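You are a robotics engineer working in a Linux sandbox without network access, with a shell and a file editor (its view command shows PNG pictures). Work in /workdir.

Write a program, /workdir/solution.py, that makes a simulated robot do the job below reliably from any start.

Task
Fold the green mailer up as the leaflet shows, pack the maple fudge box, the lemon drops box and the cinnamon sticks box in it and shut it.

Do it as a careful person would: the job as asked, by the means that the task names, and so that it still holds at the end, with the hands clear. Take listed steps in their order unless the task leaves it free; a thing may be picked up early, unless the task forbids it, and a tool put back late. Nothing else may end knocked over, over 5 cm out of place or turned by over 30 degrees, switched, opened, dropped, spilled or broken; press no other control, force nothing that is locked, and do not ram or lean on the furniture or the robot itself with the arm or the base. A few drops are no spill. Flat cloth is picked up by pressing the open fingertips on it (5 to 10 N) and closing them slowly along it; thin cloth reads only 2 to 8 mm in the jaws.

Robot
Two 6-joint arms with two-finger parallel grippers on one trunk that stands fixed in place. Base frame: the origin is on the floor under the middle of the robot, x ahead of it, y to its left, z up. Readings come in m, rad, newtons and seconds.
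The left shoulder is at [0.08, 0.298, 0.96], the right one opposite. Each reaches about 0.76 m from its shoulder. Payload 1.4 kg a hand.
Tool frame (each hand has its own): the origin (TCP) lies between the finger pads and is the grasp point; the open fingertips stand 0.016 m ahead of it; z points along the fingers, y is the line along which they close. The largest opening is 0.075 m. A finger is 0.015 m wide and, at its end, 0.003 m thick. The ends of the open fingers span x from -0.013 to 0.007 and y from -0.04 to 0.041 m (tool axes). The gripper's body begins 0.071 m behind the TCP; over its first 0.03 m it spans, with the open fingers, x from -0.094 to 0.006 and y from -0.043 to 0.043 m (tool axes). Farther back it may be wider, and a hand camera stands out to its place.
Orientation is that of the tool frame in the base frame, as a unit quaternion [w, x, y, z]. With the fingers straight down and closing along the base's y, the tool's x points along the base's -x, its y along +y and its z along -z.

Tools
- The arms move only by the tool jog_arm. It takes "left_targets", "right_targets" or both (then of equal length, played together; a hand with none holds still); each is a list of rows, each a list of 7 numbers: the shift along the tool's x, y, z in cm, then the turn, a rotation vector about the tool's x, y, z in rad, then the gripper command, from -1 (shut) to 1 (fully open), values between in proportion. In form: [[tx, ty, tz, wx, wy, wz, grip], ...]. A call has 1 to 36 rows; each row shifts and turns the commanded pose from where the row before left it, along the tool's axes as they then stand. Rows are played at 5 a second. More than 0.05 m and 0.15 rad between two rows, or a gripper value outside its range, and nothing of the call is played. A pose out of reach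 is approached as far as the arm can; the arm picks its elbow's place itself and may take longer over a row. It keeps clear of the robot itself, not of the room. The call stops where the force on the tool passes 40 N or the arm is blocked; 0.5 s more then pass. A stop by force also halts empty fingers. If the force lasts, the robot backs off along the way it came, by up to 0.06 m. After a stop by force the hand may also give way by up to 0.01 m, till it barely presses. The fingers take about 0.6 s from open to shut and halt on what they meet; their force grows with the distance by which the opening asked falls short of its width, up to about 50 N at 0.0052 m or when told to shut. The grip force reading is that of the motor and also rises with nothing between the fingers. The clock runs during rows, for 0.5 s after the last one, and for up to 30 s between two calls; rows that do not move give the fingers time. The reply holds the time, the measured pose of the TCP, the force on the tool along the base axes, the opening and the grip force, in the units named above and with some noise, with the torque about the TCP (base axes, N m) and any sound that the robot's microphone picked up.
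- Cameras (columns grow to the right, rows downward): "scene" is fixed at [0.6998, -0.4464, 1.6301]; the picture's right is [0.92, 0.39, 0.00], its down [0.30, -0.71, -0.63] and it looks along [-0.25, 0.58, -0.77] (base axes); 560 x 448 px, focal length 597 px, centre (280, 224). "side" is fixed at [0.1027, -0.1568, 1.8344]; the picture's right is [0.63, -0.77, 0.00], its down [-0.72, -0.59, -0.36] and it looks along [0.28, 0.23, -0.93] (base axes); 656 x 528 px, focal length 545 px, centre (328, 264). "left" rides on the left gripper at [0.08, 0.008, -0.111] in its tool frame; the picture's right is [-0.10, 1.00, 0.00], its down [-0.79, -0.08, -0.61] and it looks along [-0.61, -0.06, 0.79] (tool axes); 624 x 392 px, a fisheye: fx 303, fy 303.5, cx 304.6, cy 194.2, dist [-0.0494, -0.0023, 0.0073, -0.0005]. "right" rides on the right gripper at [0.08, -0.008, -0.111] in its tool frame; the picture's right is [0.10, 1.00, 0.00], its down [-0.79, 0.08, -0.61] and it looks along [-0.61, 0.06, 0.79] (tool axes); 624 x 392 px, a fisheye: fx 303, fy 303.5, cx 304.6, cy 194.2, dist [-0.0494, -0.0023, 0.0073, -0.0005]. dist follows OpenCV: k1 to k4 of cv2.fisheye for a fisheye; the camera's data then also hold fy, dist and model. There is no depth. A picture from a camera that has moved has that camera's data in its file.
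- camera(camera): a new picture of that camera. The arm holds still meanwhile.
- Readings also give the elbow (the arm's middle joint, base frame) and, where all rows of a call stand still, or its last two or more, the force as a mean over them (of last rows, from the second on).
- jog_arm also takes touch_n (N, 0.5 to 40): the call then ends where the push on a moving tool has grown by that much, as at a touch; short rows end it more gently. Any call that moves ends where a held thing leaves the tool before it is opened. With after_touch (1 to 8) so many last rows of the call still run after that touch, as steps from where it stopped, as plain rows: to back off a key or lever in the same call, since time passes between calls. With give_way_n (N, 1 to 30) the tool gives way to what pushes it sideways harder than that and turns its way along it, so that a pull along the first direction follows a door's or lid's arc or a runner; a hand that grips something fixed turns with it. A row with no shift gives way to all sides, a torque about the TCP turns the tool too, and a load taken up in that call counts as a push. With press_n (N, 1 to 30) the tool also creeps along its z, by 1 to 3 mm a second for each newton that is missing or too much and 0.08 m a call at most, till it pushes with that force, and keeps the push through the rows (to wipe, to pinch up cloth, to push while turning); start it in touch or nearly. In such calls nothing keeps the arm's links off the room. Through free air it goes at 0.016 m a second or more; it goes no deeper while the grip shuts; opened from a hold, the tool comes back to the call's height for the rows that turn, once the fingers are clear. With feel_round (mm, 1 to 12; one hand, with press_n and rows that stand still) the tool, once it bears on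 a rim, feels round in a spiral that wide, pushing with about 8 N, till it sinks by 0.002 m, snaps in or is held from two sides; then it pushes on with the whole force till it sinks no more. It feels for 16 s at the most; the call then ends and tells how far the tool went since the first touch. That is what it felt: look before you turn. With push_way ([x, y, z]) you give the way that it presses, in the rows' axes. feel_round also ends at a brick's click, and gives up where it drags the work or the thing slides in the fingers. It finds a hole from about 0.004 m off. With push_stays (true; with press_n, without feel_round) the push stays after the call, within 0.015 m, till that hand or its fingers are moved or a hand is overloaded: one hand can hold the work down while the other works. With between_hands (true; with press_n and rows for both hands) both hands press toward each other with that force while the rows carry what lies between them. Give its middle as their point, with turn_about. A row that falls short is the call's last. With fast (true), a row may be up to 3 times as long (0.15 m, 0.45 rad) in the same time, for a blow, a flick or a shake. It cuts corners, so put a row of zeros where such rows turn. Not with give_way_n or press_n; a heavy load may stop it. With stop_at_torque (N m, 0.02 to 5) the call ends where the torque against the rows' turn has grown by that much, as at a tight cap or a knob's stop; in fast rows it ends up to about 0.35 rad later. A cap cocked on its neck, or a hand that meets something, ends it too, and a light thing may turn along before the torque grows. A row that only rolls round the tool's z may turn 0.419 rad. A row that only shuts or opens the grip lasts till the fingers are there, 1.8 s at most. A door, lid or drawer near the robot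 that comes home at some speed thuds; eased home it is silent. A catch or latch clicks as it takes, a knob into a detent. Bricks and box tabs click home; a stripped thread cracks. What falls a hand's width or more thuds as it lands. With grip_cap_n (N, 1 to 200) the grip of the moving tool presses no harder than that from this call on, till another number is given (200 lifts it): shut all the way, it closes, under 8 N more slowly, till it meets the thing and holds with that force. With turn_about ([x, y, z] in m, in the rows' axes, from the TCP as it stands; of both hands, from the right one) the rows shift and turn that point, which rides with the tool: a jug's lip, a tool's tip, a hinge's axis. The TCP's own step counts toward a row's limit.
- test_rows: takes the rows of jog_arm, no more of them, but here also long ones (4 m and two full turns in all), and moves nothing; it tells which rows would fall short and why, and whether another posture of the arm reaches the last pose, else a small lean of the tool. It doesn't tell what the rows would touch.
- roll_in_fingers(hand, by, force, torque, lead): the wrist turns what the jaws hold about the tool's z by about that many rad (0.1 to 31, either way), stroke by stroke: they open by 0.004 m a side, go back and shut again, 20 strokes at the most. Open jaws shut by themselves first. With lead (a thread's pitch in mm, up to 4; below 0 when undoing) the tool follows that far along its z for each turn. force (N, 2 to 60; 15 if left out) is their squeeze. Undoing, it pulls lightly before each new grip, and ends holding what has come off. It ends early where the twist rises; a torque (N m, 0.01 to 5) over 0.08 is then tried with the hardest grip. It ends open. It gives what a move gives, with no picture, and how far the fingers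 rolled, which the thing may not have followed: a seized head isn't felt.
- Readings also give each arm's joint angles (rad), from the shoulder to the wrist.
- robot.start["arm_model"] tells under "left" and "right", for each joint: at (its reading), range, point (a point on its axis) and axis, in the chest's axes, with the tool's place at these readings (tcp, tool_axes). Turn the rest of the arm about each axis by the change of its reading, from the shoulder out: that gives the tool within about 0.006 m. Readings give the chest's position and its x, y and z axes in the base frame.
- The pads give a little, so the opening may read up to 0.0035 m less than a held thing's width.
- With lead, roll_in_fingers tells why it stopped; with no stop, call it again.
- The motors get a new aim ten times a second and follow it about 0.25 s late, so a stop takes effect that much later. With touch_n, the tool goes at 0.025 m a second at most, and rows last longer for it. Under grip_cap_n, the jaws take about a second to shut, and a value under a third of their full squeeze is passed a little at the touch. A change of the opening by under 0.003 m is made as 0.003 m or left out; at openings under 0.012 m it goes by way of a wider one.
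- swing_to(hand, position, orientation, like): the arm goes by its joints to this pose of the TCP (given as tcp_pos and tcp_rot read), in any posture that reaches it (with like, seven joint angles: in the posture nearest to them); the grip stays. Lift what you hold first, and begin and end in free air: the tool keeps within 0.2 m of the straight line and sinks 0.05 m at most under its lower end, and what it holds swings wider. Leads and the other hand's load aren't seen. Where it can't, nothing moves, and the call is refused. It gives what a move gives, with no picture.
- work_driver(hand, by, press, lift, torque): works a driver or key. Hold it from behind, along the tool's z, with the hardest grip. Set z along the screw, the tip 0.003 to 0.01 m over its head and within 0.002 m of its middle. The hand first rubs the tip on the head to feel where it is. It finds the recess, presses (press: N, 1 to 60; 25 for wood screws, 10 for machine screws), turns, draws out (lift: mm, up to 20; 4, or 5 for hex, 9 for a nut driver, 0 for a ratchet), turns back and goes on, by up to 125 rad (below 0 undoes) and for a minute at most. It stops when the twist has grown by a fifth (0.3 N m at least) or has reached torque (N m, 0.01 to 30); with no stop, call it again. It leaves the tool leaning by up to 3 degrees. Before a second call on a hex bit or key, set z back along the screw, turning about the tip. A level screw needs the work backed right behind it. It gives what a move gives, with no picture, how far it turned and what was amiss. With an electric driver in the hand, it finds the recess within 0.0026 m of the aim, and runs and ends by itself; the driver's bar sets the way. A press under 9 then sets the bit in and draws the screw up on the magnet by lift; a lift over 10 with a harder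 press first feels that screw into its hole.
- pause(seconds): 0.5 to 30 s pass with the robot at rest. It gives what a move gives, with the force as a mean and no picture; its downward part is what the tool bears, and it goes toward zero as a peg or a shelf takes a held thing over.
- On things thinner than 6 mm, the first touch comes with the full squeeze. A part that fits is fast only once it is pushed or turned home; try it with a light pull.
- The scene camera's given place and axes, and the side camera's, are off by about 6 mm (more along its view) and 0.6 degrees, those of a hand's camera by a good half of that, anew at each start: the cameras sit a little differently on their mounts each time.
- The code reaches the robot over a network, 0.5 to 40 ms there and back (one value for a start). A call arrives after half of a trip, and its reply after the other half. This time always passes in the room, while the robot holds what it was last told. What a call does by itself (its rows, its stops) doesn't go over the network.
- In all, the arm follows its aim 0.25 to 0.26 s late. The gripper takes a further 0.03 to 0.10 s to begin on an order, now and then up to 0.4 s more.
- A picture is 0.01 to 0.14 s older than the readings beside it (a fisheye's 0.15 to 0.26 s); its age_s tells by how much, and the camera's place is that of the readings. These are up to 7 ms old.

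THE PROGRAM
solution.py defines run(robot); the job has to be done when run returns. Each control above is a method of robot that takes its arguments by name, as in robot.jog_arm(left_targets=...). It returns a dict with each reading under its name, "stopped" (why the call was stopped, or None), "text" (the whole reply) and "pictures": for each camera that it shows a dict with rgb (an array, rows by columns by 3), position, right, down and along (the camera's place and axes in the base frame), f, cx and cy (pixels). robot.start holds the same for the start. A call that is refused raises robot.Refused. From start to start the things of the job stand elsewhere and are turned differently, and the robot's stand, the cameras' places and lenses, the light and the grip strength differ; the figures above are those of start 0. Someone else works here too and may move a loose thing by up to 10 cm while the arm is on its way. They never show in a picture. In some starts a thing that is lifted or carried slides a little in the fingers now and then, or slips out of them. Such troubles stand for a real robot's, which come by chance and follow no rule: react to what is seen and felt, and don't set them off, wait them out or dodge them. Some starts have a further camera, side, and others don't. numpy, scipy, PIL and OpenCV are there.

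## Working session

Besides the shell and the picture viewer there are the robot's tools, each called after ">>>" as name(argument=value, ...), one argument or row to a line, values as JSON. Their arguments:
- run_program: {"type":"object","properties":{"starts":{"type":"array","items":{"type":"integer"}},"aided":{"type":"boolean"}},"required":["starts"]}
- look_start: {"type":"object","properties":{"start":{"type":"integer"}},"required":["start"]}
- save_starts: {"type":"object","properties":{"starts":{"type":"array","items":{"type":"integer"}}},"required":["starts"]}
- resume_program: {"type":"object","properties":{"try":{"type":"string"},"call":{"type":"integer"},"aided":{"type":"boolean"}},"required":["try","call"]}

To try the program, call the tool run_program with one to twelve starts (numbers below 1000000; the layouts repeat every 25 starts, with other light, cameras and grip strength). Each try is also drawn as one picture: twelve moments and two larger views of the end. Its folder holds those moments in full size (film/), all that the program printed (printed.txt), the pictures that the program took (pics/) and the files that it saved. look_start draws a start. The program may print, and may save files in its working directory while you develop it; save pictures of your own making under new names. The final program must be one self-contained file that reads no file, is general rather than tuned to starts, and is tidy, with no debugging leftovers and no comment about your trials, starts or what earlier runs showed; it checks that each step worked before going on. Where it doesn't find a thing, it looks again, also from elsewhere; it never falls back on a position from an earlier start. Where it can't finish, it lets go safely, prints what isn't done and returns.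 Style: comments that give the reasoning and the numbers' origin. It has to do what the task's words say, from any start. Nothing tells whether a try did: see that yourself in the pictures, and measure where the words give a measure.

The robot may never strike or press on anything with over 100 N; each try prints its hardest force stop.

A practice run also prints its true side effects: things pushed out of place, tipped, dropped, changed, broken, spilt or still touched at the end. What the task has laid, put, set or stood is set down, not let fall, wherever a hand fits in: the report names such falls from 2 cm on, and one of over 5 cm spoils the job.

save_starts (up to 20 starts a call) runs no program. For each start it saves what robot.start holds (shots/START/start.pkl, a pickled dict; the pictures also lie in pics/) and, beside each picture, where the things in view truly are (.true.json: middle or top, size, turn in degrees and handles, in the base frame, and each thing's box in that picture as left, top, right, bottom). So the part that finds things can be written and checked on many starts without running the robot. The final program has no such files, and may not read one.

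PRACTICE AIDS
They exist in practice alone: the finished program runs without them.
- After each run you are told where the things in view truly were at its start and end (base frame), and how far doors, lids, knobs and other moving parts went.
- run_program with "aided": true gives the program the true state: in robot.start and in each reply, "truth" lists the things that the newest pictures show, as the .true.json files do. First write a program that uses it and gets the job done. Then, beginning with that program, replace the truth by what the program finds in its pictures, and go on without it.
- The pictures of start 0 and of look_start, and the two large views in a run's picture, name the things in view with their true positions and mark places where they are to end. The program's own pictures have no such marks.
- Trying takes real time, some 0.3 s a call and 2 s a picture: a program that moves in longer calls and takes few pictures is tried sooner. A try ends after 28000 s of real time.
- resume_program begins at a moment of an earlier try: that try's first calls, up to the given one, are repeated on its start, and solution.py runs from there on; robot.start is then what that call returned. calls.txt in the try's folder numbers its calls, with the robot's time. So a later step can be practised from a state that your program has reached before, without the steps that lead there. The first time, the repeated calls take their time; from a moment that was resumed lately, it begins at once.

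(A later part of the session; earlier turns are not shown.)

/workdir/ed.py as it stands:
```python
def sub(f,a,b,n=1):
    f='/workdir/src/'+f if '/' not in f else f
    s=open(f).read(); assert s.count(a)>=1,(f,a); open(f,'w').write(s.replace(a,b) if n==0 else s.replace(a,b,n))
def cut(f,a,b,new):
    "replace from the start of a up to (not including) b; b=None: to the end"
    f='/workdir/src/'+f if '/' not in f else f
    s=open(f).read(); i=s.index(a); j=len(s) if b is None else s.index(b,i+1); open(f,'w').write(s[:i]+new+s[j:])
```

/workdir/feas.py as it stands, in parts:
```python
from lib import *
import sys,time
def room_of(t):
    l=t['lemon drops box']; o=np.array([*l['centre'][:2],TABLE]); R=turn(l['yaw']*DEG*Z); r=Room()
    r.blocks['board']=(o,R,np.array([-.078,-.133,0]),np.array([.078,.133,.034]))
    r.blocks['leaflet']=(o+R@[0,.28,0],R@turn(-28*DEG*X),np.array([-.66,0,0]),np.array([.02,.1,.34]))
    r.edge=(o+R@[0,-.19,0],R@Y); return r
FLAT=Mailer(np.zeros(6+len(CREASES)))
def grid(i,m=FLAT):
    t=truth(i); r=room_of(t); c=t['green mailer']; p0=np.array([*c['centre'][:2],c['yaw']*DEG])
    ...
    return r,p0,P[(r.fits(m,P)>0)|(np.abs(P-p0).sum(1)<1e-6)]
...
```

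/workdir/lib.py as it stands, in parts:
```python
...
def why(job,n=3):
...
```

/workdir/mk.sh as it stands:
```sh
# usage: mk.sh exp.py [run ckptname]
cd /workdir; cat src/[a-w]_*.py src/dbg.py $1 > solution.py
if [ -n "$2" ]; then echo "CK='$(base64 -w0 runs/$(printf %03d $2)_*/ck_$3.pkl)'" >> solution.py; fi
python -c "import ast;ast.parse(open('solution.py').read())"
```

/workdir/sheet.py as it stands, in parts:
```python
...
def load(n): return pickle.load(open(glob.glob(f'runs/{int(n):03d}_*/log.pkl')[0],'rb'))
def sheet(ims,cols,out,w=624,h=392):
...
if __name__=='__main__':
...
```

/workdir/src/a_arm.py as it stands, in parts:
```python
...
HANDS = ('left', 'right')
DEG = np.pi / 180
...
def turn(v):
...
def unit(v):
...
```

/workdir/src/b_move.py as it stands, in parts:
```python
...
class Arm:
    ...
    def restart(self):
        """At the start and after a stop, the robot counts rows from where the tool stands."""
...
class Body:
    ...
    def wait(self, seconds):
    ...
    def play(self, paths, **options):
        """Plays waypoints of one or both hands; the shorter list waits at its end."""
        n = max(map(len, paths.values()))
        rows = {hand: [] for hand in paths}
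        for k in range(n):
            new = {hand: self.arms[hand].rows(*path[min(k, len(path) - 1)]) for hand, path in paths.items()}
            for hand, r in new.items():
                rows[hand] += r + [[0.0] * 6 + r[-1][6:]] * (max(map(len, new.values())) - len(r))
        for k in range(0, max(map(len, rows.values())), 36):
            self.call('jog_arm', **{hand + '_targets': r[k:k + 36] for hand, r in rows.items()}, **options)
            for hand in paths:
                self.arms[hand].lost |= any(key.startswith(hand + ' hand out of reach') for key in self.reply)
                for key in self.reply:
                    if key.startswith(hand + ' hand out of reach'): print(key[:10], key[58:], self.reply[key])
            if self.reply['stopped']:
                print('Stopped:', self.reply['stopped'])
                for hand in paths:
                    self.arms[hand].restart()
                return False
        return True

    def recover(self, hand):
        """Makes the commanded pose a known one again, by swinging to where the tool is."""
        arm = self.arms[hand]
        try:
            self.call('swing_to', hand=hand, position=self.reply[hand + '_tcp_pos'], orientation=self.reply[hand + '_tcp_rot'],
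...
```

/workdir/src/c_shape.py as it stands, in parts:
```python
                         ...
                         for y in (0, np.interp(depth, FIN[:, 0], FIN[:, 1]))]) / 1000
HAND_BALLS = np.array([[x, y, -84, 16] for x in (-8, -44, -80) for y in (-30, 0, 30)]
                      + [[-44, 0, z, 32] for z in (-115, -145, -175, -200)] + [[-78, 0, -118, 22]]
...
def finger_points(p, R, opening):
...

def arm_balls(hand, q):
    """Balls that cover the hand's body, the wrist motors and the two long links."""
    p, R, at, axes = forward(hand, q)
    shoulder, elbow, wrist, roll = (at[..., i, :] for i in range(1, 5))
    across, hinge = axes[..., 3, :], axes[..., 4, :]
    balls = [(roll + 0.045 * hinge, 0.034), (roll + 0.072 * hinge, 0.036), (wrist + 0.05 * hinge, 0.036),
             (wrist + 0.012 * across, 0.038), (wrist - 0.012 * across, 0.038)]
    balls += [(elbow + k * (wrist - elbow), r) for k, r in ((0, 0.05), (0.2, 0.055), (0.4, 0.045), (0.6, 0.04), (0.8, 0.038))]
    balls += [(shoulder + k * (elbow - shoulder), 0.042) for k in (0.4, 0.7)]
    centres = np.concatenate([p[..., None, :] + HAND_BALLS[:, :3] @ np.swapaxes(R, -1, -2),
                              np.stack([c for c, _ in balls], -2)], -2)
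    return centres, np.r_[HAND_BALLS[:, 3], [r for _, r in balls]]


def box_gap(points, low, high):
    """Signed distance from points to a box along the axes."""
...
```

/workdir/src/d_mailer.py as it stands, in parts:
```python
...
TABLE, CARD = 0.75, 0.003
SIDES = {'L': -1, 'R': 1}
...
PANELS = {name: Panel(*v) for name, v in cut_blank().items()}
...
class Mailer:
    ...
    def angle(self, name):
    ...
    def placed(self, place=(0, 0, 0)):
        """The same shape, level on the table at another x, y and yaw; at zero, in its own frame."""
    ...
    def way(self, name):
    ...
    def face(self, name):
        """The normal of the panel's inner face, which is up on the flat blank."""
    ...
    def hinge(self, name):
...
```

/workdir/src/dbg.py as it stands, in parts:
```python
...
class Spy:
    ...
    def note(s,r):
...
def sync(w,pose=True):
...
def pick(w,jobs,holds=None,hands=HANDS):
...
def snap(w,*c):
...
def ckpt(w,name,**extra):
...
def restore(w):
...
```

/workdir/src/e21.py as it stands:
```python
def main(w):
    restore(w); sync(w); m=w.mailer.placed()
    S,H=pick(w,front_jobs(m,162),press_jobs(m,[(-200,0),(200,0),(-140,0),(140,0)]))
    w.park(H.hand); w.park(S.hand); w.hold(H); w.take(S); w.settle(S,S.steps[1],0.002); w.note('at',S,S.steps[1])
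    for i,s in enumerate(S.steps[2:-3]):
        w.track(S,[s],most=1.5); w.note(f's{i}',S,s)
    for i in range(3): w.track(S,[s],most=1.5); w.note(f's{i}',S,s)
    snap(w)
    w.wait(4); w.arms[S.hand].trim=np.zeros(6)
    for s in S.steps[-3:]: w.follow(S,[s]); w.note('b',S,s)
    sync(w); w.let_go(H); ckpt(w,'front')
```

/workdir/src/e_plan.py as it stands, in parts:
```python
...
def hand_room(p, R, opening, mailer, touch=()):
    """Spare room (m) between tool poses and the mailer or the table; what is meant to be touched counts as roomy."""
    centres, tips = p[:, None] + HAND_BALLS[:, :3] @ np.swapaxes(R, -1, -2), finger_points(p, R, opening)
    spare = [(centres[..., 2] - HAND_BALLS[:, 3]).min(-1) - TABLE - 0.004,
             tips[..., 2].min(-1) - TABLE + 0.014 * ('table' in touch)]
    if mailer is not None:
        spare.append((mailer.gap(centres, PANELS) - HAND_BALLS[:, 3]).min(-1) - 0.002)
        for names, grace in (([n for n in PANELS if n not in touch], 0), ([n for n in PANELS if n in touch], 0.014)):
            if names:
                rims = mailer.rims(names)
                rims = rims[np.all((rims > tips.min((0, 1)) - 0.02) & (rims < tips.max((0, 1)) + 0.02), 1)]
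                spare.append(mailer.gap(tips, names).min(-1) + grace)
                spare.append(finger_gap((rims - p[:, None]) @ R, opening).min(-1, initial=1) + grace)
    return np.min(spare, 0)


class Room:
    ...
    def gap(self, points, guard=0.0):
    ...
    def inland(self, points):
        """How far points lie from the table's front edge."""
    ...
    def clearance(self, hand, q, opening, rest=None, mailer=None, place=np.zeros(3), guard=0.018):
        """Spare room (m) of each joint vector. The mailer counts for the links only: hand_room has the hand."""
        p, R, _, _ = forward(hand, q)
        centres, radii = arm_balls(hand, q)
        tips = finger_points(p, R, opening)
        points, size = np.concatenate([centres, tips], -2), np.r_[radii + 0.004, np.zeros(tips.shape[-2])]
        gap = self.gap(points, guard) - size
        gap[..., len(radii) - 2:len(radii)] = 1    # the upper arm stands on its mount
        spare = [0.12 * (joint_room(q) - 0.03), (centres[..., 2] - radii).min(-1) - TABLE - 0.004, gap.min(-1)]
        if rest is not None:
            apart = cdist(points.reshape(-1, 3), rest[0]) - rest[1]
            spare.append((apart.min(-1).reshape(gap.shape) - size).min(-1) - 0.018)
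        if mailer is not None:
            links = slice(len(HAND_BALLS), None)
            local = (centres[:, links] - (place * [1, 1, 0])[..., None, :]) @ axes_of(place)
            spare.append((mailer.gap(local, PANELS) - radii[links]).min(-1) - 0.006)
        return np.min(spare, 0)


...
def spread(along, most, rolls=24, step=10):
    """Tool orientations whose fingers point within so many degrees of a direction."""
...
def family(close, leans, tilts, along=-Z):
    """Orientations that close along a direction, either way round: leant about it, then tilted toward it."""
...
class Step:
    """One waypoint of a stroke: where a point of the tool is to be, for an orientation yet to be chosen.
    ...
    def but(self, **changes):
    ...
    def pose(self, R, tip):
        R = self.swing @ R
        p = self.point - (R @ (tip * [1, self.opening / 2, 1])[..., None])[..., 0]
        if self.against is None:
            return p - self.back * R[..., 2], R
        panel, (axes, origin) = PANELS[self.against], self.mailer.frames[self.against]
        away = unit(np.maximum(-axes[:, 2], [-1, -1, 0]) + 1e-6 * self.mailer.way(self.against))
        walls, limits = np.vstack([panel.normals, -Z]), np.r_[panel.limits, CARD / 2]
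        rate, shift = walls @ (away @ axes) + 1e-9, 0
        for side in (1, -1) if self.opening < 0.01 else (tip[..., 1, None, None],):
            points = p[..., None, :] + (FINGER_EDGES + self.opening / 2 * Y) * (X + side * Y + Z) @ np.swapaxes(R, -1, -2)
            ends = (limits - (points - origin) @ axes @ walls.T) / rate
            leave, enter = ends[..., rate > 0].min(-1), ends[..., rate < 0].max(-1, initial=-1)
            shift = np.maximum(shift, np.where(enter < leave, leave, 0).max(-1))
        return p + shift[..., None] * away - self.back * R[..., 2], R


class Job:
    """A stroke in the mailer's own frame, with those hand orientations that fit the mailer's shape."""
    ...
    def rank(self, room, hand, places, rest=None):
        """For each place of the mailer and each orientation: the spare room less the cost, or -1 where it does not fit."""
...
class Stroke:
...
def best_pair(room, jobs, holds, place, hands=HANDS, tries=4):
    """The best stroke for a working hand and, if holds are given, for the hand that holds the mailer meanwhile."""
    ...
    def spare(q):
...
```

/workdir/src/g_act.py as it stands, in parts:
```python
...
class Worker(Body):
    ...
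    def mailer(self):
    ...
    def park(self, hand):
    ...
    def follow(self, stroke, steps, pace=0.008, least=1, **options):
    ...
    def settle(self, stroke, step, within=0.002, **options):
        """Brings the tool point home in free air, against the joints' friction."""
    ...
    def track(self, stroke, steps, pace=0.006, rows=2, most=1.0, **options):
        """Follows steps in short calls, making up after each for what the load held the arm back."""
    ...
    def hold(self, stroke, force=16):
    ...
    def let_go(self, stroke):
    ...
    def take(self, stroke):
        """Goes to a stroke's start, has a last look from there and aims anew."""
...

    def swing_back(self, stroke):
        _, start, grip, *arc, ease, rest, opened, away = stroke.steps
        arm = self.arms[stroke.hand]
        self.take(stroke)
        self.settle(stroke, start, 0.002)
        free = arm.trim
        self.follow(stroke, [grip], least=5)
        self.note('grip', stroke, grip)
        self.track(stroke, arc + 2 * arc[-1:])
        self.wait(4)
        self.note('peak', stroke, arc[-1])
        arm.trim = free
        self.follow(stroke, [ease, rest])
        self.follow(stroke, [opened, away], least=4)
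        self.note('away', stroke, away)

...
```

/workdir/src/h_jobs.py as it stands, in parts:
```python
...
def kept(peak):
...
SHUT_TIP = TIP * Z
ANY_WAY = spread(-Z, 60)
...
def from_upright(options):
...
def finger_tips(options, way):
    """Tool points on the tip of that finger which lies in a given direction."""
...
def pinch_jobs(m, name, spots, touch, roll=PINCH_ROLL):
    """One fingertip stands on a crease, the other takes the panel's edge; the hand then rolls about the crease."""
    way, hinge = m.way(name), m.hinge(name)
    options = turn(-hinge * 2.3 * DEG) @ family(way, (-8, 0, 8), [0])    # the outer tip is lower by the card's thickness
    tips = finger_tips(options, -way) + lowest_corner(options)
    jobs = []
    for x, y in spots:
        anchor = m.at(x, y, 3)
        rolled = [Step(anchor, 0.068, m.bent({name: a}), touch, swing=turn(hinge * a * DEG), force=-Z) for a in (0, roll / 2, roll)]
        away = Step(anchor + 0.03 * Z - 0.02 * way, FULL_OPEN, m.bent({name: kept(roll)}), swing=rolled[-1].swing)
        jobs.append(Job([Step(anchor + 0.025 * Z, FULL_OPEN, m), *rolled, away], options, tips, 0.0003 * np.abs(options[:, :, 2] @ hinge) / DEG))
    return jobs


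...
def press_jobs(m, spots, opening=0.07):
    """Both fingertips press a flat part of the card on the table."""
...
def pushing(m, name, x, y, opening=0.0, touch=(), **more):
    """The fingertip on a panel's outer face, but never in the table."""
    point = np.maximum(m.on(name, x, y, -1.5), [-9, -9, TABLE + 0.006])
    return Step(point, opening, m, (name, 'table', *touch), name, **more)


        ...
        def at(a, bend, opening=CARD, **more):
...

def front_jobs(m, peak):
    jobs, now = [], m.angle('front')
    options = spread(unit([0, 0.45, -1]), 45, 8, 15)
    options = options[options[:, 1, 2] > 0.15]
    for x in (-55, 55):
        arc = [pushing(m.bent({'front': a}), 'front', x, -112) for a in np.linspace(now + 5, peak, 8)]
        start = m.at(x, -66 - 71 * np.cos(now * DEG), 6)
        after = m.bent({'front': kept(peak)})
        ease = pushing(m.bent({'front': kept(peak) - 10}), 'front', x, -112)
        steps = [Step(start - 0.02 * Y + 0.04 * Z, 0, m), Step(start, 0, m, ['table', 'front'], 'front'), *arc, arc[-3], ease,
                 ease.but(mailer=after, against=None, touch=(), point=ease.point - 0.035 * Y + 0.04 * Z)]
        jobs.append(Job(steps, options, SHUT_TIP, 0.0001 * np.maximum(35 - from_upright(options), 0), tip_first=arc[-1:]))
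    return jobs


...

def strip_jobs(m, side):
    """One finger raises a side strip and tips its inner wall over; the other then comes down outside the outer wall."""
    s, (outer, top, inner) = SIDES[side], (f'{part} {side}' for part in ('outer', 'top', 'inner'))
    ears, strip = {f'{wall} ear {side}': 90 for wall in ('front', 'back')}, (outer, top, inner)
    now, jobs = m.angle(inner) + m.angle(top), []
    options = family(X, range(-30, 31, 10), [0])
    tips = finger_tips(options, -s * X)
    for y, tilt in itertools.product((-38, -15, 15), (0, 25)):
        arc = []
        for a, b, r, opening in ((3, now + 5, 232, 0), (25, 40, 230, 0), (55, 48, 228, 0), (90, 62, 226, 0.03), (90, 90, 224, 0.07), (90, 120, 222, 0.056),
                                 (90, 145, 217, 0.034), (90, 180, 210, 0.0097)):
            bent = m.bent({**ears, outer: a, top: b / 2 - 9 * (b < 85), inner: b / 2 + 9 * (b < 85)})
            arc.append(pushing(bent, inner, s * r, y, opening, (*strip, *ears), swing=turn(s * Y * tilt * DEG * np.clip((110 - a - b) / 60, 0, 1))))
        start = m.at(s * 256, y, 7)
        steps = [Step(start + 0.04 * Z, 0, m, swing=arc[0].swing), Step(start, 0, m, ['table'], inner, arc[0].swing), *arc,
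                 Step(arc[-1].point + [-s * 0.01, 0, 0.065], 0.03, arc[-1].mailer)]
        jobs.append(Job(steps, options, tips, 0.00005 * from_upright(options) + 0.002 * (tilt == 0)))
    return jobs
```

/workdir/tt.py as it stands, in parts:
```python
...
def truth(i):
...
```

View /workdir/v/s.png

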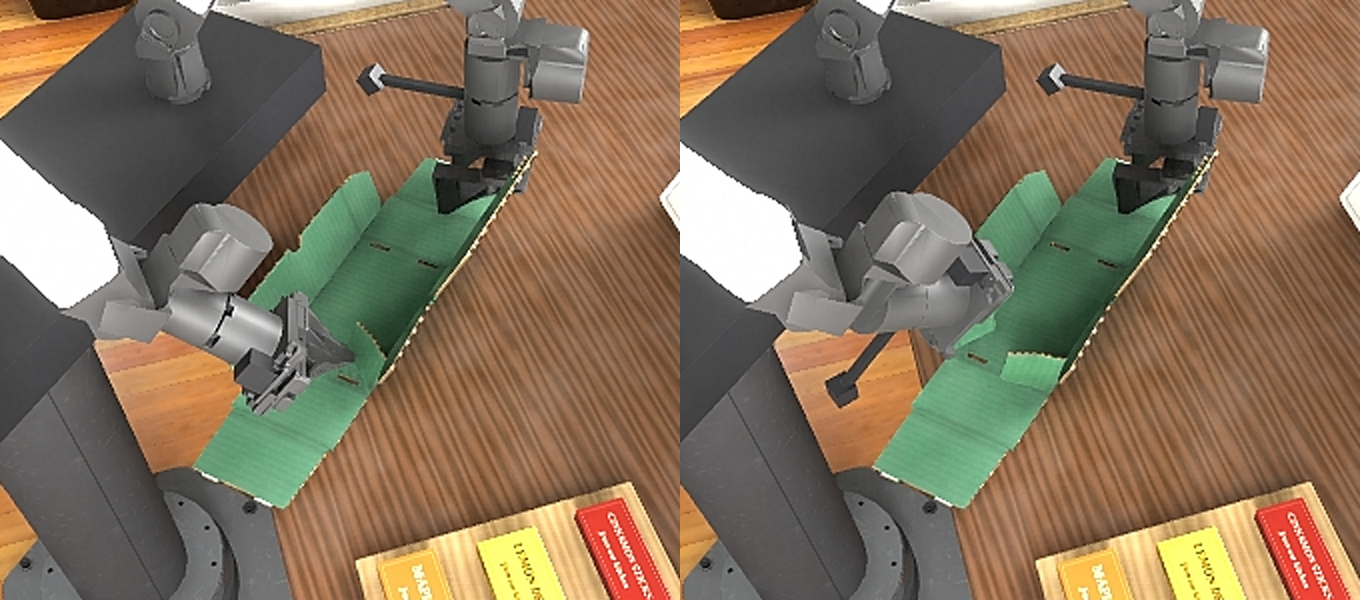

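```bash
cd /workdir; cat > t1.py <<'E'
from ed import *
sub('c_shape.py',"HAND_BALLS =","""RAIL = np.array([[-96, -58, -71], [9, 58, -55]]) / 1000    # the plate and racks that the fingers run on
RAIL_POINTS = np.array([[x, y, z] for x in np.linspace(*RAIL[:, 0], 4) for y in np.linspace(*RAIL[:, 1], 5) for z in RAIL[:, 2]])
HAND_BALLS =""")
sub('c_shape.py',"def arm_balls","""def hand_points(p, R, opening):
    return np.concatenate([finger_points(p, R, opening), p[..., None, :] + RAIL_POINTS @ np.swapaxes(R, -1, -2)], -2)


def arm_balls""")
sub('e_plan.py',"""        tips = finger_points(p, R, opening)
        points, size""","""        tips = hand_points(p, R, opening)
        points, size""")
sub('e_plan.py',"""    if mailer is not None:
        spare.append((mailer.gap(centres, PANELS) - HAND_BALLS[:, 3]).min(-1) - 0.002)
""","""    rail = p[:, None] + RAIL_POINTS @ np.swapaxes(R, -1, -2)
    spare.append(rail[..., 2].min(-1) - TABLE - 0.002)
    if mailer is not None:
        spare += [(mailer.gap(centres, PANELS) - HAND_BALLS[:, 3]).min(-1) - 0.002, mailer.gap(rail, PANELS).min(-1)]
        rims = mailer.rims()
        rims = rims[np.all((rims > rail.min((0, 1)) - 0.02) & (rims < rail.max((0, 1)) + 0.02), 1)]
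        spare.append(box_gap((rims - p[:, None]) @ R, *RAIL).min(-1, initial=1))
""")
sub('b_move.py',"""            if self.reply['stopped']:
                print('Stopped:', self.reply['stopped'])
                for hand in paths:
                    self.arms[hand].restart()
                return False
""","""            if self.reply['stopped']:
                print('Stopped:', self.reply['stopped'])
                for hand in paths:
                    self.arms[hand].restart()
                return False
            if any(self.arms[hand].lost for hand in paths):
                for hand in paths:
                    if self.arms[hand].lost:
                        self.recover(hand)
                return False
""")
cut('h_jobs.py',"def strip_jobs","    return jobs",'''def strip_jobs(m, side, low=7):
    """One finger raises a side strip and tips its inner wall over; the other then comes down outside the outer wall."""
    s, (outer, top, inner) = SIDES[side], (f'{part} {side}' for part in ('outer', 'top', 'inner'))
    ears, strip = {f'{wall} ear {side}': 90 for wall in ('front', 'back')}, (outer, top, inner)
    now, jobs = m.angle(inner) + m.angle(top), []
    options = family(X, range(-30, 31, 10), [0])
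    tips = finger_tips(options, -s * X)
    for y, tilt in itertools.product((-38, -15, 15), (0, 20)):
        arc = []
        for a, b, r, opening, lean in ((3, now + 5, 230, 0, 42), (12, 30, 230, 0, 42), (25, 40, 228, 0, 40), (55, 48, 226, 0, 30), (90, 62, 226, 0.03, tilt),
                                       (90, 90, 224, 0.07, tilt / 2), (90, 120, 222, 0.062, 0), (90, 145, 217, 0.04, 0), (90, 180, 210, 0.0097, 0)):
            bent = m.bent({**ears, outer: a, top: b / 2, inner: b / 2})
            arc.append(pushing(bent, inner, s * r, y, opening, (*strip, *ears), swing=turn(s * Y * lean * DEG)))
        start = m.at(s * 256, y, low)
        steps = [Step(start + 0.04 * Z, 0, m, swing=arc[0].swing), Step(start, 0, m, ['table'], None, arc[0].swing), *arc,
                 Step(arc[-1].point + [-s * 0.01, 0, 0.065], 0.03, arc[-1].mailer)]
        jobs.append(Job(steps, options, tips, 0.00005 * from_upright(options) + 0.002 * (tilt == 0)))
''')
E
cat ed.py; python t1.py; tail -5 src/h_jobs.py
cat > t1.py <<'E'
from feas import *
import pickle
d=pickle.load(open(glob.glob('runs/033*/ck_earsR.pkl')[0],'rb')) if 0 else None
r=room_of(truth(8)); P=np.array([.352,.187,-89*DEG])
m=FLAT.bent({'front':66,'back':71,'lid':-7,'front ear R':77,'back ear R':70})
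M=m.placed(P)
print([round(1000*r.inland(M.at(x,y,0))) for x,y in ((240,-50),(240,0),(240,50),(171,-50),(171,50))])
J=strip_jobs(m,'R'); print([len(j.options) for j in J]); why(J[1],2)
for j in J: print([j.rank(r,h,P).max(initial=-1).round(4) for h in HANDS])
E
python t1.py
```

```text
def sub(f,a,b,n=1):
    f='/workdir/src/'+f if '/' not in f else f
    s=open(f).read(); assert s.count(a)>=1,(f,a); open(f,'w').write(s.replace(a,b) if n==0 else s.replace(a,b,n))
def cut(f,a,b,new):
    "replace from the start of a up to (not including) b; b=None: to the end"
    f='/workdir/src/'+f if '/' not in f else f
    s=open(f).read(); i=s.index(a); j=len(s) if b is None else s.index(b,i+1); open(f,'w').write(s[:i]+new+s[j:])
        start = m.at(s * 256, y, low)
        steps = [Step(start + 0.04 * Z, 0, m, swing=arc[0].swing), Step(start, 0, m, ['table'], None, arc[0].swing), *arc,
                 Step(arc[-1].point + [-s * 0.01, 0, 0.065], 0.03, arc[-1].mailer)]
        jobs.append(Job(steps, options, tips, 0.00005 * from_upright(options) + 0.002 * (tilt == 0)))
    return jobs
[-61, -26, 10, -14, 58]
[7, 7, 7, 7, 4, 4]
best per step [45 14 15 15 15 14 14 14 14 14 15 27]
 z [0 0 -1] x [0 -1 0] [45 14 14 14 14 14 14 14 14 14 15 27]
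    {'inner R': 0} table 11 51
 z [0 -0.17 -0.98] x [0 0.98 -0.17] [45 12 14 14 14 14 14 14 14 14 14 26]
    {} table 5 45
[np.float64(-1.0), np.float64(0.0093)]
[np.float64(-1.0), np.float64(0.012)]
[np.float64(-1.0), np.float64(0.0076)]
[np.float64(-1.0), np.float64(0.0114)]
[np.float64(-1.0), np.float64(0.0067)]
[np.float64(-1.0), np.float64(0.0087)]
```

```bash
cd /workdir; cat > src/e22.py <<'E'
def main(w):
    restore(w); sync(w); m=w.mailer.placed()
    J=strip_jobs(m,'R')
    S,H=pick(w,J[2:4],press_jobs(m,[(-200,0),(-140,0)]))
    w.park(S.hand); w.hold(H); w.take(S)
    st=S.steps[1].but(point=S.steps[1].point-0.022*Z); w.settle(S,st); w.note('low',S,st)
    st=st.but(point=st.point-0.026*X+0.002*Z); w.track(S,[st]); w.note('under',S,st)
    for i,st in enumerate(S.steps[2:-1]):
        w.track(S,[st],0.008,grip_cap_n=30); w.note(f's{i}',S,st)
        if i in (3,5,6,7,8): snap(w,'scene',S.hand)
    w.follow(S,[st.but(shut=True)],least=6); w.note('shut',S,st); print(w.reply['text'][-400:]); snap(w,'scene',S.hand)
    ckpt(w,'shut')
    w.follow(S,[st.but(opening=0.03,point=st.point-0.01*X)],least=3); w.follow(S,S.steps[-1:]); w.note('off',S,S.steps[-1]); snap(w,'scene','side',S.hand)
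E
sh mk.sh src/e22.py 33 earsR
```

```text
(no output)
```

>>> resume_program(
  try="033_start8",
  call=176,
  aided=true,
)

```text
start 8: the program ran to its end; ended at 352 s after 56 calls; force stops 0; side effects: gift mailer right side is still touched; gift mailer right inner is still touched; gift mailer left side is still touched; gift mailer left inner is still touched; picture: runs/036_start8/film.png
truly, at the start (base frame, m): green mailer middle [0.401, 0.186, 0.751], turned -44.0 degrees; maple fudge box middle [0.581, -0.098, 0.774], turned -45.0 degrees; green mailer inside top [0.404, 0.189, 0.753], turned -44.0 degrees; lemon drops box middle [0.643, -0.035, 0.774], turned -45.0 degrees; cinnamon sticks box middle [0.706, 0.027, 0.774], turned -45.0 degrees; green mailer left outer wall middle [0.308, 0.275, 0.751], turned to -0.0 degrees (shut 90.0, open 0.0); green mailer left front ear middle [0.255, 0.2, 0.751], turned to -0.0 degrees (shut 90.0, open 0.0); green mailer left wall top middle [0.279, 0.302, 0.751], turned to 0.0 degrees (shut 90.0, open 0.0); green mailer left inner wall middle [0.252, 0.328, 0.751], turned to 0.0 degrees (shut 90.0, open 0.0); green mailer left back ear middle [0.38, 0.331, 0.751], turned to 0.0 degrees (shut 90.0, open 0.0); green mailer front wall middle [0.338, 0.12, 0.751], turned to 0.0 degrees (shut 90.0, open 0.0); green mailer back wall middle [0.465, 0.253, 0.751], turned to -0.0 degrees (shut 90.0, open 0.0); green mailer right front ear middle [0.422, 0.041, 0.751], turned to -0.0 degrees (shut 90.0, open 0.0); green mailer left lid wing middle [0.448, 0.393, 0.751], turned to 0.0 degrees (shut 90.0, open 0.0); green mailer right outer wall middle [0.495, 0.097, 0.751], turned to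 -0.0 degrees (shut 90.0, open 0.0); green mailer lid middle [0.527, 0.318, 0.751], turned to -0.0 degrees (shut 90.0, open 0.0)
truly, at the end (base frame, m): green mailer middle [0.354, 0.184, 0.761], turned -90.0 degrees; maple fudge box middle [0.581, -0.098, 0.774], turned -45.0 degrees; green mailer inside top [0.358, 0.185, 0.762], turned -90.0 degrees; lemon drops box middle [0.643, -0.035, 0.774], turned -45.0 degrees; cinnamon sticks box middle [0.706, 0.027, 0.774], turned -45.0 degrees; green mailer right wall top middle [0.354, 0.092, 0.841], turned to 36.7 degrees (shut 90.0, open 0.0); green mailer left inner wall middle [0.354, 0.39, 0.751], turned to -0.3 degrees (shut 90.0, open 0.0); green mailer right inner wall middle [0.354, 0.124, 0.826], turned to 84.8 degrees (shut 90.0, open 0.0); green mailer left wall top middle [0.354, 0.352, 0.751], turned to 2.2 degrees (shut 90.0, open 0.0); green mailer right outer wall middle [0.354, 0.091, 0.803], turned to 85.0 degrees (shut 90.0, open 0.0); green mailer right front ear middle [0.306, 0.097, 0.809], turned to 87.1 degrees (shut 90.0, open 0.0); green mailer left outer wall middle [0.354, 0.313, 0.753], turned to 2.2 degrees (shut 90.0, open 0.0); green mailer right back ear middle [0.402, 0.096, 0.809], turned to 87.1 degrees (shut 90.0, open 0.0); green mailer left back ear middle [0.425, 0.301, 0.783], turned to -0.8 degrees (shut 90.0, open 0.0); green mailer left front ear middle [0.283, 0.302, 0.783], turned to -0.4 degrees (shut 90.0, open 0.0); green mailer front wall middle [0.283, 0.187, 0.792], turned to 65.2 degrees (shut 90.0, open 0.0)
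truly, parts that move: green mailer left outer wall turns from 90 (shut) to 0 (open) degrees: -0 at the start, -0.1 to 2.2 on the way, 2.2 at the end; green mailer left front ear turns from 90 (shut) to 0 (open) degrees: -0 at the start, -0.4 to -0 on the way, -0.4 at the end; green mailer left wall top turns from 90 (shut) to 0 (open) degrees: 0 at the start, -0.3 to 2.2 on the way, 2.2 at the end; green mailer left inner wall turns from 90 (shut) to 0 (open) degrees: 0 at the start, -0.6 to 0.4 on the way, -0.3 at the end; green mailer left back ear turns from 90 (shut) to 0 (open) degrees: 0 at the start, -1.1 to 0 on the way, -0.8 at the end; green mailer front wall turns from 90 (shut) to 0 (open) degrees: 0 at the start, 0 to 73.4 on the way, 65.2 at the end; green mailer back wall turns from 90 (shut) to 0 (open) degrees: -0 at the start, -0 to 78.2 on the way, 71.2 at the end; green mailer right front ear turns from 90 (shut) to 0 (open) degrees: -0 at the start, -0.2 to 134.3 on the way, 87.1 at the end
pick 11.2 [6, 6] ('right', array([0, 0.17, -0.98]), array([0, -0.98, -0.17]), array([256, -15])) ('left', array([0, 0, -1]), array([0.26, -0.97, 0]), array([-200, 0]))
186 low: off [-1 1 0] F [2 -4 2] Ft [-2 3 -2] front~66 back~71 lid~-7 feR=77 beR=70 wingR~-4 
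189 under: off [7 3 -2] F [5 -3 3] Ft [-4 0 -2]  
191 s0: off [-4 5 1] F [-3 4 -4] outerL=2 outerR=3 TILT2 
195 s1: off [3 -1 -2] F [3 2 -4] Ft [-3 0 -1] outerR=13 topR=11 innerR=10 moved [1 -3 -1] 
198 s2: off [0 -6 -1] F [2 1 -4] Ft [-4 2 0] outerR=21 topR=28 innerR=12 moved [1 -4 -1] 
203 s3: off [0 -1 -1] F [5 -5 -1] Ft [-5 3 1] back~68 beR=77 outerR=63 topR=19 innerR=6 TILT3 moved [1 -4 -1] 
210 s4: off [5 -1 -2] w 29.7 F [10 -5 1] Ft [-5 2 0] feR=110 beR=111 outerR=98 topR=38 innerR=12 TILT2 moved [1 -4 -1] 
212 s5: off [-12 0 10] rot [1 3 1] w 69.9 F [7 -4 1] Ft [-6 3 0] back~66 outerL=-0 feR=108 beR=109 outerR=96 topR=56 innerR=18 moved [1 -4 -1] 
216 s6: off [-2 -2 2] w 61.0 F [8 -5 0] Ft [-22 14 2] feR=91 beR=91 outerR=88 topR=62 innerR=57 moved [1 -4 -1] 
219 s7: off [1 1 4] w 40.5 F [-9 4 5] Ft [-10 7 -1] topR=52 innerR=88 moved [1 -4 -1] 
222 s8: off [16 0 6] rot [-1 -3 -2] w 30.8 F [13 -7 6] Ft [-5 3 -4] outerR=90 topR=46 innerR=104 moved [1 -4 -1] 
225 shut: off [15 -1 6] rot [-1 -3 -1] w 29.4 F [9 -4 10] Ft [-5 3 -4] topR=39 innerR=111 moved [1 -4 -1] 
rce: [-3.09, -9.75, 9.58]
right_torque: [0.63, -0.08, -0.43]
right_grip_width: 0.0294
right_grip_force: 28.5
right_joint angles: [0.979, 1.056, 0.0, 0.899, 1.059, 1.752, 0.979]
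right_elbow: [0.1988, -0.093, 1.0903]
right joints allow a turn about the tool's z of: [1.047, -3.142]
chest position: [-0.0003, -0.0004, 0.9599]
chest axes: [[1.0, 0.0, 0.0003], [0.0, 1.0, 0.0004], [-0.0003, -0.0004, 1.0]]
CKPT shut call 227
Stopped: stopped in row 9 (right hand): the held thing left the tool; the commanded pose is now the measured one
229 off: off [-6 -1 -14] w 30.5 F [1 0 -1] outerL=2 topL=2 feR=87 beR=87 outerR=85 topR=37 innerR=85 TILT4 moved [1 -4 -1]
```

```bash
cd /workdir; python - <<'E'
from sheet import *
L=[l for l in load(36) if l['pic'] is not None]; print([(k,l['n'],l['kw']['camera']) for k,l in enumerate(L)])
ims=[]
for i in (5,6,11,12,13,15):
    a=L[i]['pic']['rgb']
    if L[i]['kw']['camera']=='scene': a=a[130:320,90:392]
    ims.append(cv2.resize(a,(624,392),interpolation=cv2.INTER_CUBIC))
sheet(ims,2,'v/s.png')
E
```

```text
[(0, 183, 'right'), (1, 204, 'scene'), (2, 205, 'right'), (3, 213, 'scene'), (4, 214, 'right'), (5, 217, 'scene'), (6, 218, 'right'), (7, 220, 'scene'), (8, 221, 'right'), (9, 223, 'scene'), (10, 224, 'right'), (11, 226, 'scene'), (12, 227, 'right'), (13, 230, 'scene'), (14, 231, 'side'), (15, 232, 'right')]
```

View /workdir/v/s.png

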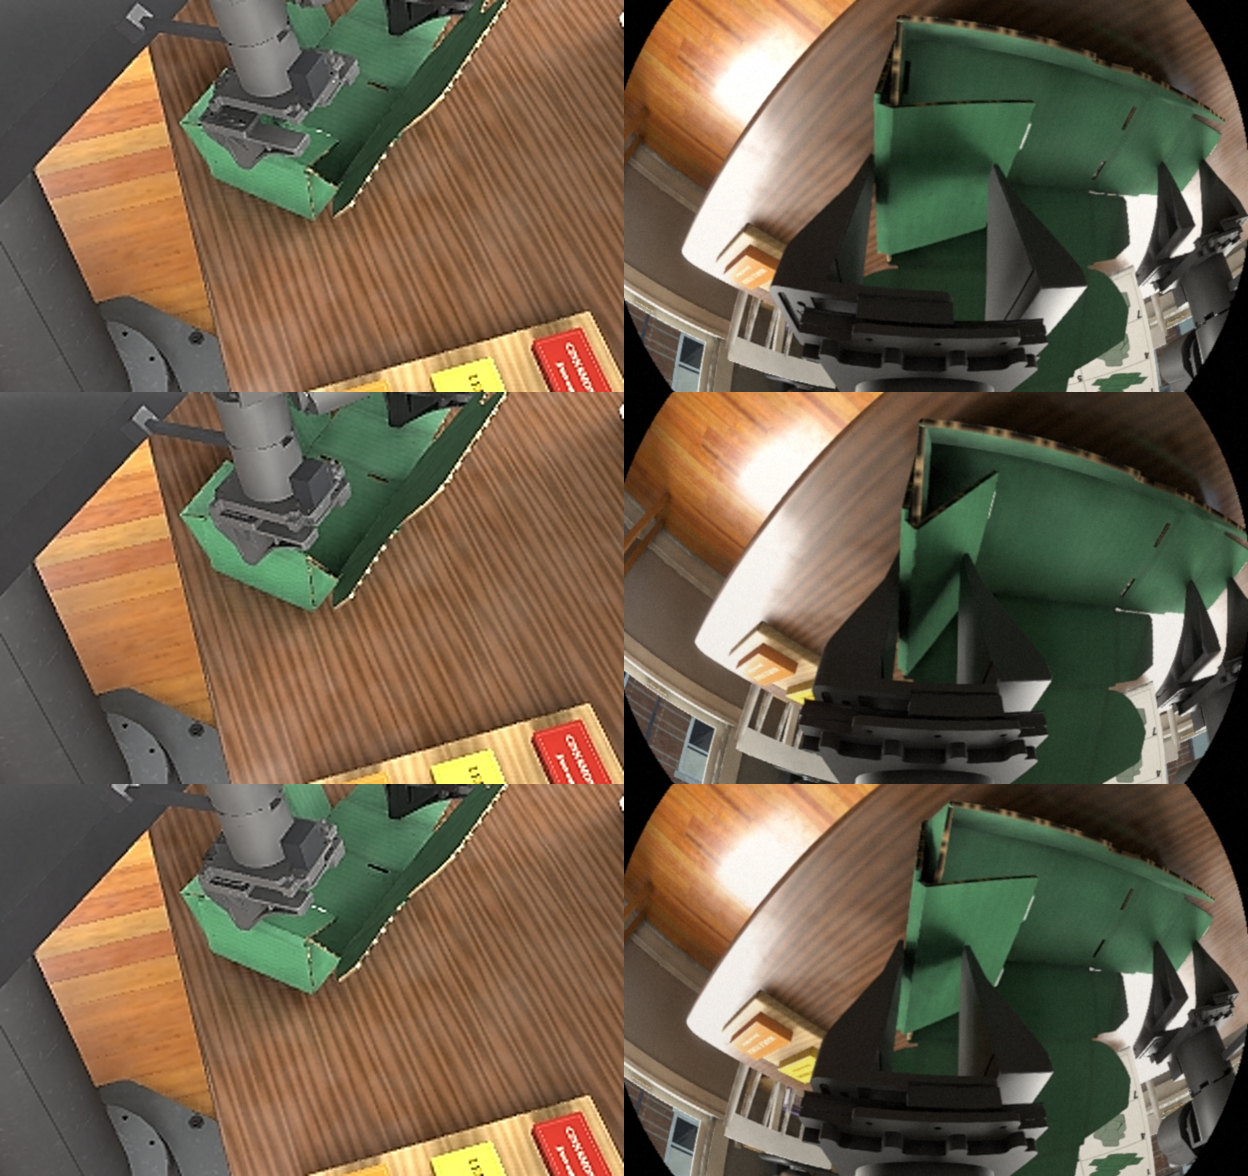

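```bash
cd /workdir
python - <<'E'
from ed import *
sub('h_jobs.py',"options = options[options[:, 1, 2] > 0.15]","options = options[(options[:, 1, 2] > 0.3) & (from_upright(options) > 29)]")
E
sh mk.sh src/e21.py 32 front
```

```text
(no output)
```

>>> resume_program(
  try="032_start8",
  call=79,
  aided=true,
)

```text
start 8: the program ran to its end; ended at 131 s after 0 calls; force stops 0; side effects: none; picture: runs/037_start8/film.png
truly, at the start (base frame, m): green mailer middle [0.401, 0.186, 0.751], turned -44.0 degrees; maple fudge box middle [0.581, -0.098, 0.774], turned -45.0 degrees; green mailer inside top [0.404, 0.189, 0.753], turned -44.0 degrees; lemon drops box middle [0.643, -0.035, 0.774], turned -45.0 degrees; cinnamon sticks box middle [0.706, 0.027, 0.774], turned -45.0 degrees; green mailer left outer wall middle [0.308, 0.275, 0.751], turned to -0.0 degrees (shut 90.0, open 0.0); green mailer left front ear middle [0.255, 0.2, 0.751], turned to -0.0 degrees (shut 90.0, open 0.0); green mailer left wall top middle [0.279, 0.302, 0.751], turned to 0.0 degrees (shut 90.0, open 0.0); green mailer left inner wall middle [0.252, 0.328, 0.751], turned to 0.0 degrees (shut 90.0, open 0.0); green mailer left back ear middle [0.38, 0.331, 0.751], turned to 0.0 degrees (shut 90.0, open 0.0); green mailer front wall middle [0.338, 0.12, 0.751], turned to 0.0 degrees (shut 90.0, open 0.0); green mailer back wall middle [0.465, 0.253, 0.751], turned to -0.0 degrees (shut 90.0, open 0.0); green mailer right front ear middle [0.422, 0.041, 0.751], turned to -0.0 degrees (shut 90.0, open 0.0); green mailer left lid wing middle [0.448, 0.393, 0.751], turned to 0.0 degrees (shut 90.0, open 0.0); green mailer right outer wall middle [0.495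, 0.097, 0.751], turned to -0.0 degrees (shut 90.0, open 0.0); green mailer lid middle [0.527, 0.318, 0.751], turned to -0.0 degrees (shut 90.0, open 0.0)
truly, at the end (base frame, m): green mailer middle [0.352, 0.187, 0.752], turned -89.0 degrees; maple fudge box middle [0.581, -0.098, 0.774], turned -45.0 degrees; green mailer inside top [0.356, 0.187, 0.753], turned -89.0 degrees; lemon drops box middle [0.643, -0.035, 0.774], turned -45.0 degrees; cinnamon sticks box middle [0.706, 0.027, 0.774], turned -45.0 degrees; green mailer front wall middle [0.286, 0.186, 0.785], turned to 73.5 degrees (shut 90.0, open 0.0); green mailer left front ear middle [0.283, 0.301, 0.784], turned to -0.4 degrees (shut 90.0, open 0.0); green mailer left outer wall middle [0.349, 0.316, 0.752], turned to 0.0 degrees (shut 90.0, open 0.0); green mailer left wall top middle [0.349, 0.355, 0.752], turned to -0.0 degrees (shut 90.0, open 0.0); green mailer right front ear middle [0.288, 0.07, 0.784], turned to -0.2 degrees (shut 90.0, open 0.0); green mailer back wall middle [0.444, 0.189, 0.752], turned to -0.0 degrees (shut 90.0, open 0.0); green mailer left back ear middle [0.44, 0.304, 0.752], turned to 0.8 degrees (shut 90.0, open 0.0); green mailer left inner wall middle [0.348, 0.393, 0.752], turned to -0.0 degrees (shut 90.0, open 0.0); green mailer right outer wall middle [0.355, 0.058, 0.752], turned to 0.1 degrees (shut 90.0, open 0.0); green mailer right back ear middle [0.445, 0.074, 0.752], turned to 0.3 degrees (shut 90.0, open 0.0); green mailer right wall top middle [0.355, 0.019, 0.752], turned to -0.1 degrees (shut 90.0, open 0.0)
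truly, parts that move: green mailer left outer wall turns from 90 (shut) to 0 (open) degrees: -0 at the start, -0 to -0 on the way, 0 at the end; green mailer left front ear turns from 90 (shut) to 0 (open) degrees: -0 at the start, -0.4 to -0 on the way, -0.4 at the end; green mailer left wall top turns from 90 (shut) to 0 (open) degrees: 0 at the start, 0 to 0 on the way, -0 at the end; green mailer left inner wall turns from 90 (shut) to 0 (open) degrees: 0 at the start, 0 to 0 on the way, -0 at the end; green mailer left back ear turns from 90 (shut) to 0 (open) degrees: 0 at the start, 0 to 0.8 on the way, 0.8 at the end; green mailer front wall turns from 90 (shut) to 0 (open) degrees: 0 at the start, 0 to 73.5 on the way, 73.5 at the end; green mailer back wall turns from 90 (shut) to 0 (open) degrees: -0 at the start, -0 to -0 on the way, -0 at the end; green mailer right front ear turns from 90 (shut) to 0 (open) degrees: -0 at the start, -0.2 to -0 on the way, -0.2 at the end
pick -1000 [36, 37]
FAILED no stroke
```

```bash
cd /workdir; python - <<'E'
from ed import *
sub('e_plan.py',"""        panel, (axes, origin) = PANELS[self.against], self.mailer.frames[self.against]
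        away = unit(np.maximum(-axes[:, 2], [-1, -1, 0]) + 1e-6 * self.mailer.way(self.against))
""","""        panel, axes, origin = self.against
        away = unit(np.maximum(-axes[:, 2], [-1, -1, 0]) + 1e-6 * axes @ panel.way)
""")
sub('h_jobs.py',"(name, 'table', *touch), name, **more)","(name, 'table', *touch), (PANELS[name], *m.frames[name]), **more)")
cut('h_jobs.py',"def front_jobs","def strip_jobs",'''def push_job(m, name, x, y, peak, options, follow=0.0, cost=0.0, spare=14):
    """The shut fingers push a panel over from its outer face, turning with it by a share, and let it come back."""
    def at(a):
        return pushing(m.bent({name: a}), name, x, y, swing=turn(m.hinge(name) * follow * (a - peak) * DEG))
    now, rest = m.angle(name), kept(peak)
    start, end = at(now - spare).but(mailer=m, touch=()), at(rest - spare).but(mailer=m.bent({name: rest}), touch=())
    arc = [at(a) for a in np.linspace(now, peak, 2 + int((peak - now) / 18))]
    steps = [start.but(back=0.05), start, *arc, at((peak + rest) / 2), at(rest), end, end.but(back=0.05)]
    options = options[options[:, :, 2] @ arc[-1].mailer.face(name) > 0]
    return Job(steps, options, SHUT_TIP, cost + 0.00005 * from_upright(options), tip_first=arc[-2:])


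def front_jobs(m, peak):
    return [push_job(m, 'front', x, -114, peak, spread(-Z, 40)) for x in (-50, 50)]


def ear_jobs(m, name, peak):
    """An ear is pushed low down, where the push has little lever to bend its wall back."""
    s, end = SIDES[name[-1]], 1 if name.startswith('back') else -1
    return [push_job(m, name, s * 130, end * 80, peak, ANY_WAY, follow, 0.002 * follow, 22) for follow in (0, 0.5)]


''')
sub('g_act.py',"    def swing_back",'''    def push(self, stroke, most=1.5):
        _, start, *arc, ease, rest, end, away = stroke.steps
        arm = self.arms[stroke.hand]
        self.take(stroke)
        self.settle(stroke, start, 0.003)
        free = arm.trim
        for i, step in enumerate(arc + 2 * arc[-1:]):
            self.track(stroke, [step], 0.008, most=most)
            self.note(f'push{i}', stroke, step)
        self.wait(4)
        arm.trim = free
        self.follow(stroke, [ease, rest, end])
        self.follow(stroke, [away], 0.02)
        self.note('away', stroke, away)

    def swing_back''')
E
cat > src/e21.py <<'E'
def main(w):
    restore(w); sync(w); m=w.mailer.placed()
    S,H=pick(w,front_jobs(m,163),press_jobs(m,[(-200,0),(200,0),(-140,0),(140,0)]))
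    w.park(H.hand); w.park(S.hand); w.hold(H); w.push(S,2.5); snap(w)
    sync(w); w.let_go(H); ckpt(w,'front')
E
cat > t1.py <<'E'
from feas import *
r=room_of(truth(8)); P=np.array([.352,.187,-89*DEG])
m=FLAT.bent({'front':74})
t=time.time();J=front_jobs(m,163); print([len(j.options) for j in J],time.time()-t)
for j in J: print([j.rank(r,h,P).max(initial=-1).round(4) for h in HANDS])
s,a,b=best_pair(r,J,press_jobs(m,[(-200,0),(200,0),(-140,0),(140,0)]),P); print(s,a.hand,a.R[:,2],b.R[:,2],time.time()-t)
E
python t1.py; sh mk.sh src/e21.py 32 front
```

```text
[1244, 1244] 15.459362030029297
[np.float64(0.0106), np.float64(0.0075)]
[np.float64(0.0106), np.float64(0.0103)]
0.010319070527603596 right [-0.1085 0.1356 -0.9848] [0 0 -1] 21.311378955841064
```

>>> resume_program(
  try="032_start8",
  call=79,
  aided=true,
)

```text
start 8: the program ran to its end; ended at 192 s after 27 calls; force stops 0; side effects: none; picture: runs/038_start8/film.png
truly, at the start (base frame, m): green mailer middle [0.401, 0.186, 0.751], turned -44.0 degrees; maple fudge box middle [0.581, -0.098, 0.774], turned -45.0 degrees; green mailer inside top [0.404, 0.189, 0.753], turned -44.0 degrees; lemon drops box middle [0.643, -0.035, 0.774], turned -45.0 degrees; cinnamon sticks box middle [0.706, 0.027, 0.774], turned -45.0 degrees; green mailer left outer wall middle [0.308, 0.275, 0.751], turned to -0.0 degrees (shut 90.0, open 0.0); green mailer left front ear middle [0.255, 0.2, 0.751], turned to -0.0 degrees (shut 90.0, open 0.0); green mailer left wall top middle [0.279, 0.302, 0.751], turned to 0.0 degrees (shut 90.0, open 0.0); green mailer left inner wall middle [0.252, 0.328, 0.751], turned to 0.0 degrees (shut 90.0, open 0.0); green mailer left back ear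 middle [0.38, 0.331, 0.751], turned to 0.0 degrees (shut 90.0, open 0.0); green mailer front wall middle [0.338, 0.12, 0.751], turned to 0.0 degrees (shut 90.0, open 0.0); green mailer back wall middle [0.465, 0.253, 0.751], turned to -0.0 degrees (shut 90.0, open 0.0); green mailer right front ear middle [0.422, 0.041, 0.751], turned to -0.0 degrees (shut 90.0, open 0.0); green mailer left lid wing middle [0.448, 0.393, 0.751], turned to 0.0 degrees (shut 90.0, open 0.0); green mailer right outer wall middle [0.495, 0.097, 0.751], turned to -0.0 degrees (shut 90.0, open 0.0); green mailer lid middle [0.527, 0.318, 0.751], turned to -0.0 degrees (shut 90.0, open 0.0)
truly, at the end (base frame, m): green mailer middle [0.356, 0.187, 0.752], turned -88.0 degrees; maple fudge box middle [0.581, -0.098, 0.774], turned -45.0 degrees; green mailer inside top [0.36, 0.187, 0.753], turned -88.0 degrees; lemon drops box middle [0.643, -0.035, 0.774], turned -45.0 degrees; cinnamon sticks box middle [0.706, 0.027, 0.774], turned -45.0 degrees; green mailer left inner wall middle [0.348, 0.393, 0.752], turned to 0.4 degrees (shut 90.0, open 0.0); green mailer left wall top middle [0.35, 0.355, 0.752], turned to -0.3 degrees (shut 90.0, open 0.0); green mailer left outer wall middle [0.351, 0.316, 0.752], turned to 0.0 degrees (shut 90.0, open 0.0); green mailer right front ear middle [0.295, 0.07, 0.785], turned to -15.9 degrees (shut 90.0, open 0.0); green mailer front wall middle [0.298, 0.185, 0.787], turned to 88.5 degrees (shut 90.0, open 0.0); green mailer left front ear middle [0.287, 0.299, 0.785], turned to -15.9 degrees (shut 90.0, open 0.0); green mailer left back ear middle [0.442, 0.305, 0.752], turned to 0.8 degrees (shut 90.0, open 0.0); green mailer right outer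 wall middle [0.36, 0.058, 0.752], turned to 0.3 degrees (shut 90.0, open 0.0); green mailer right wall top middle [0.362, 0.019, 0.752], turned to -0.0 degrees (shut 90.0, open 0.0); green mailer right inner wall middle [0.363, -0.019, 0.752], turned to 0.0 degrees (shut 90.0, open 0.0); green mailer left lid wing middle [0.534, 0.302, 0.752], turned to 0.7 degrees (shut 90.0, open 0.0)
truly, parts that move: green mailer left outer wall turns from 90 (shut) to 0 (open) degrees: -0 at the start, -0.1 to -0 on the way, 0 at the end; green mailer left front ear turns from 90 (shut) to 0 (open) degrees: -0 at the start, -36.8 to -0 on the way, -15.9 at the end; green mailer left wall top turns from 90 (shut) to 0 (open) degrees: 0 at the start, -0.4 to 0 on the way, -0.3 at the end; green mailer left inner wall turns from 90 (shut) to 0 (open) degrees: 0 at the start, 0 to 0.4 on the way, 0.4 at the end; green mailer left back ear turns from 90 (shut) to 0 (open) degrees: 0 at the start, 0 to 0.8 on the way, 0.8 at the end; green mailer front wall turns from 90 (shut) to 0 (open) degrees: 0 at the start, 0 to 151.3 on the way, 88.5 at the end; green mailer back wall turns from 90 (shut) to 0 (open) degrees: -0 at the start, -0 to -0 on the way, 0 at the end; green mailer right front ear turns from 90 (shut) to 0 (open) degrees: -0 at the start, -36.8 to -0 on the way, -15.9 at the end
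pick 10.3 [1245, 1242] ('right', array([-0.11, 0.14, -0.98]), array([0.99, -0.1, -0.12]), array([50, -87])) ('left', array([0, 0, -1]), array([0.71, -0.71, 0]), array([-200, 0]))
89 push0: off [0 -1 0] F [11 -4 0] Ft [-9 4 2] front=74 
91 push1: off [2 -5 0] F [11 -5 0] Ft [-7 4 1] front=89 
93 push2: off [3 -7 -1] F [11 -7 0] Ft [-10 7 1] front=105 
95 push3: off [2 -5 0] F [4 -4 1] Ft [-5 5 0] front=124 
97 push4: off [2 -8 5] F [11 -10 3] Ft [-7 7 -1] front=137 feL=-2 feR=-2 
99 push5: off [3 -10 16] F [9 -11 12] Ft [0 5 -8] front=142 feL=-9 feR=-9 moved [0 3 1] 
100 push6: off [3 -8 13] F [1 -8 14] Ft [-1 7 -11] front=144 feL=-15 feR=-15 moved [0 3 1] 
101 push7: off [3 -7 12] F [1 -8 18] Ft [10 1 -15] front=146 feL=-19 feR=-19 moved [0 3 1] 
104 away: off [-3 -1 -2] F [0 0 -4] front=88 feL=-16 feR=-16 moved [0 4 1] 
CKPT front call 106
```

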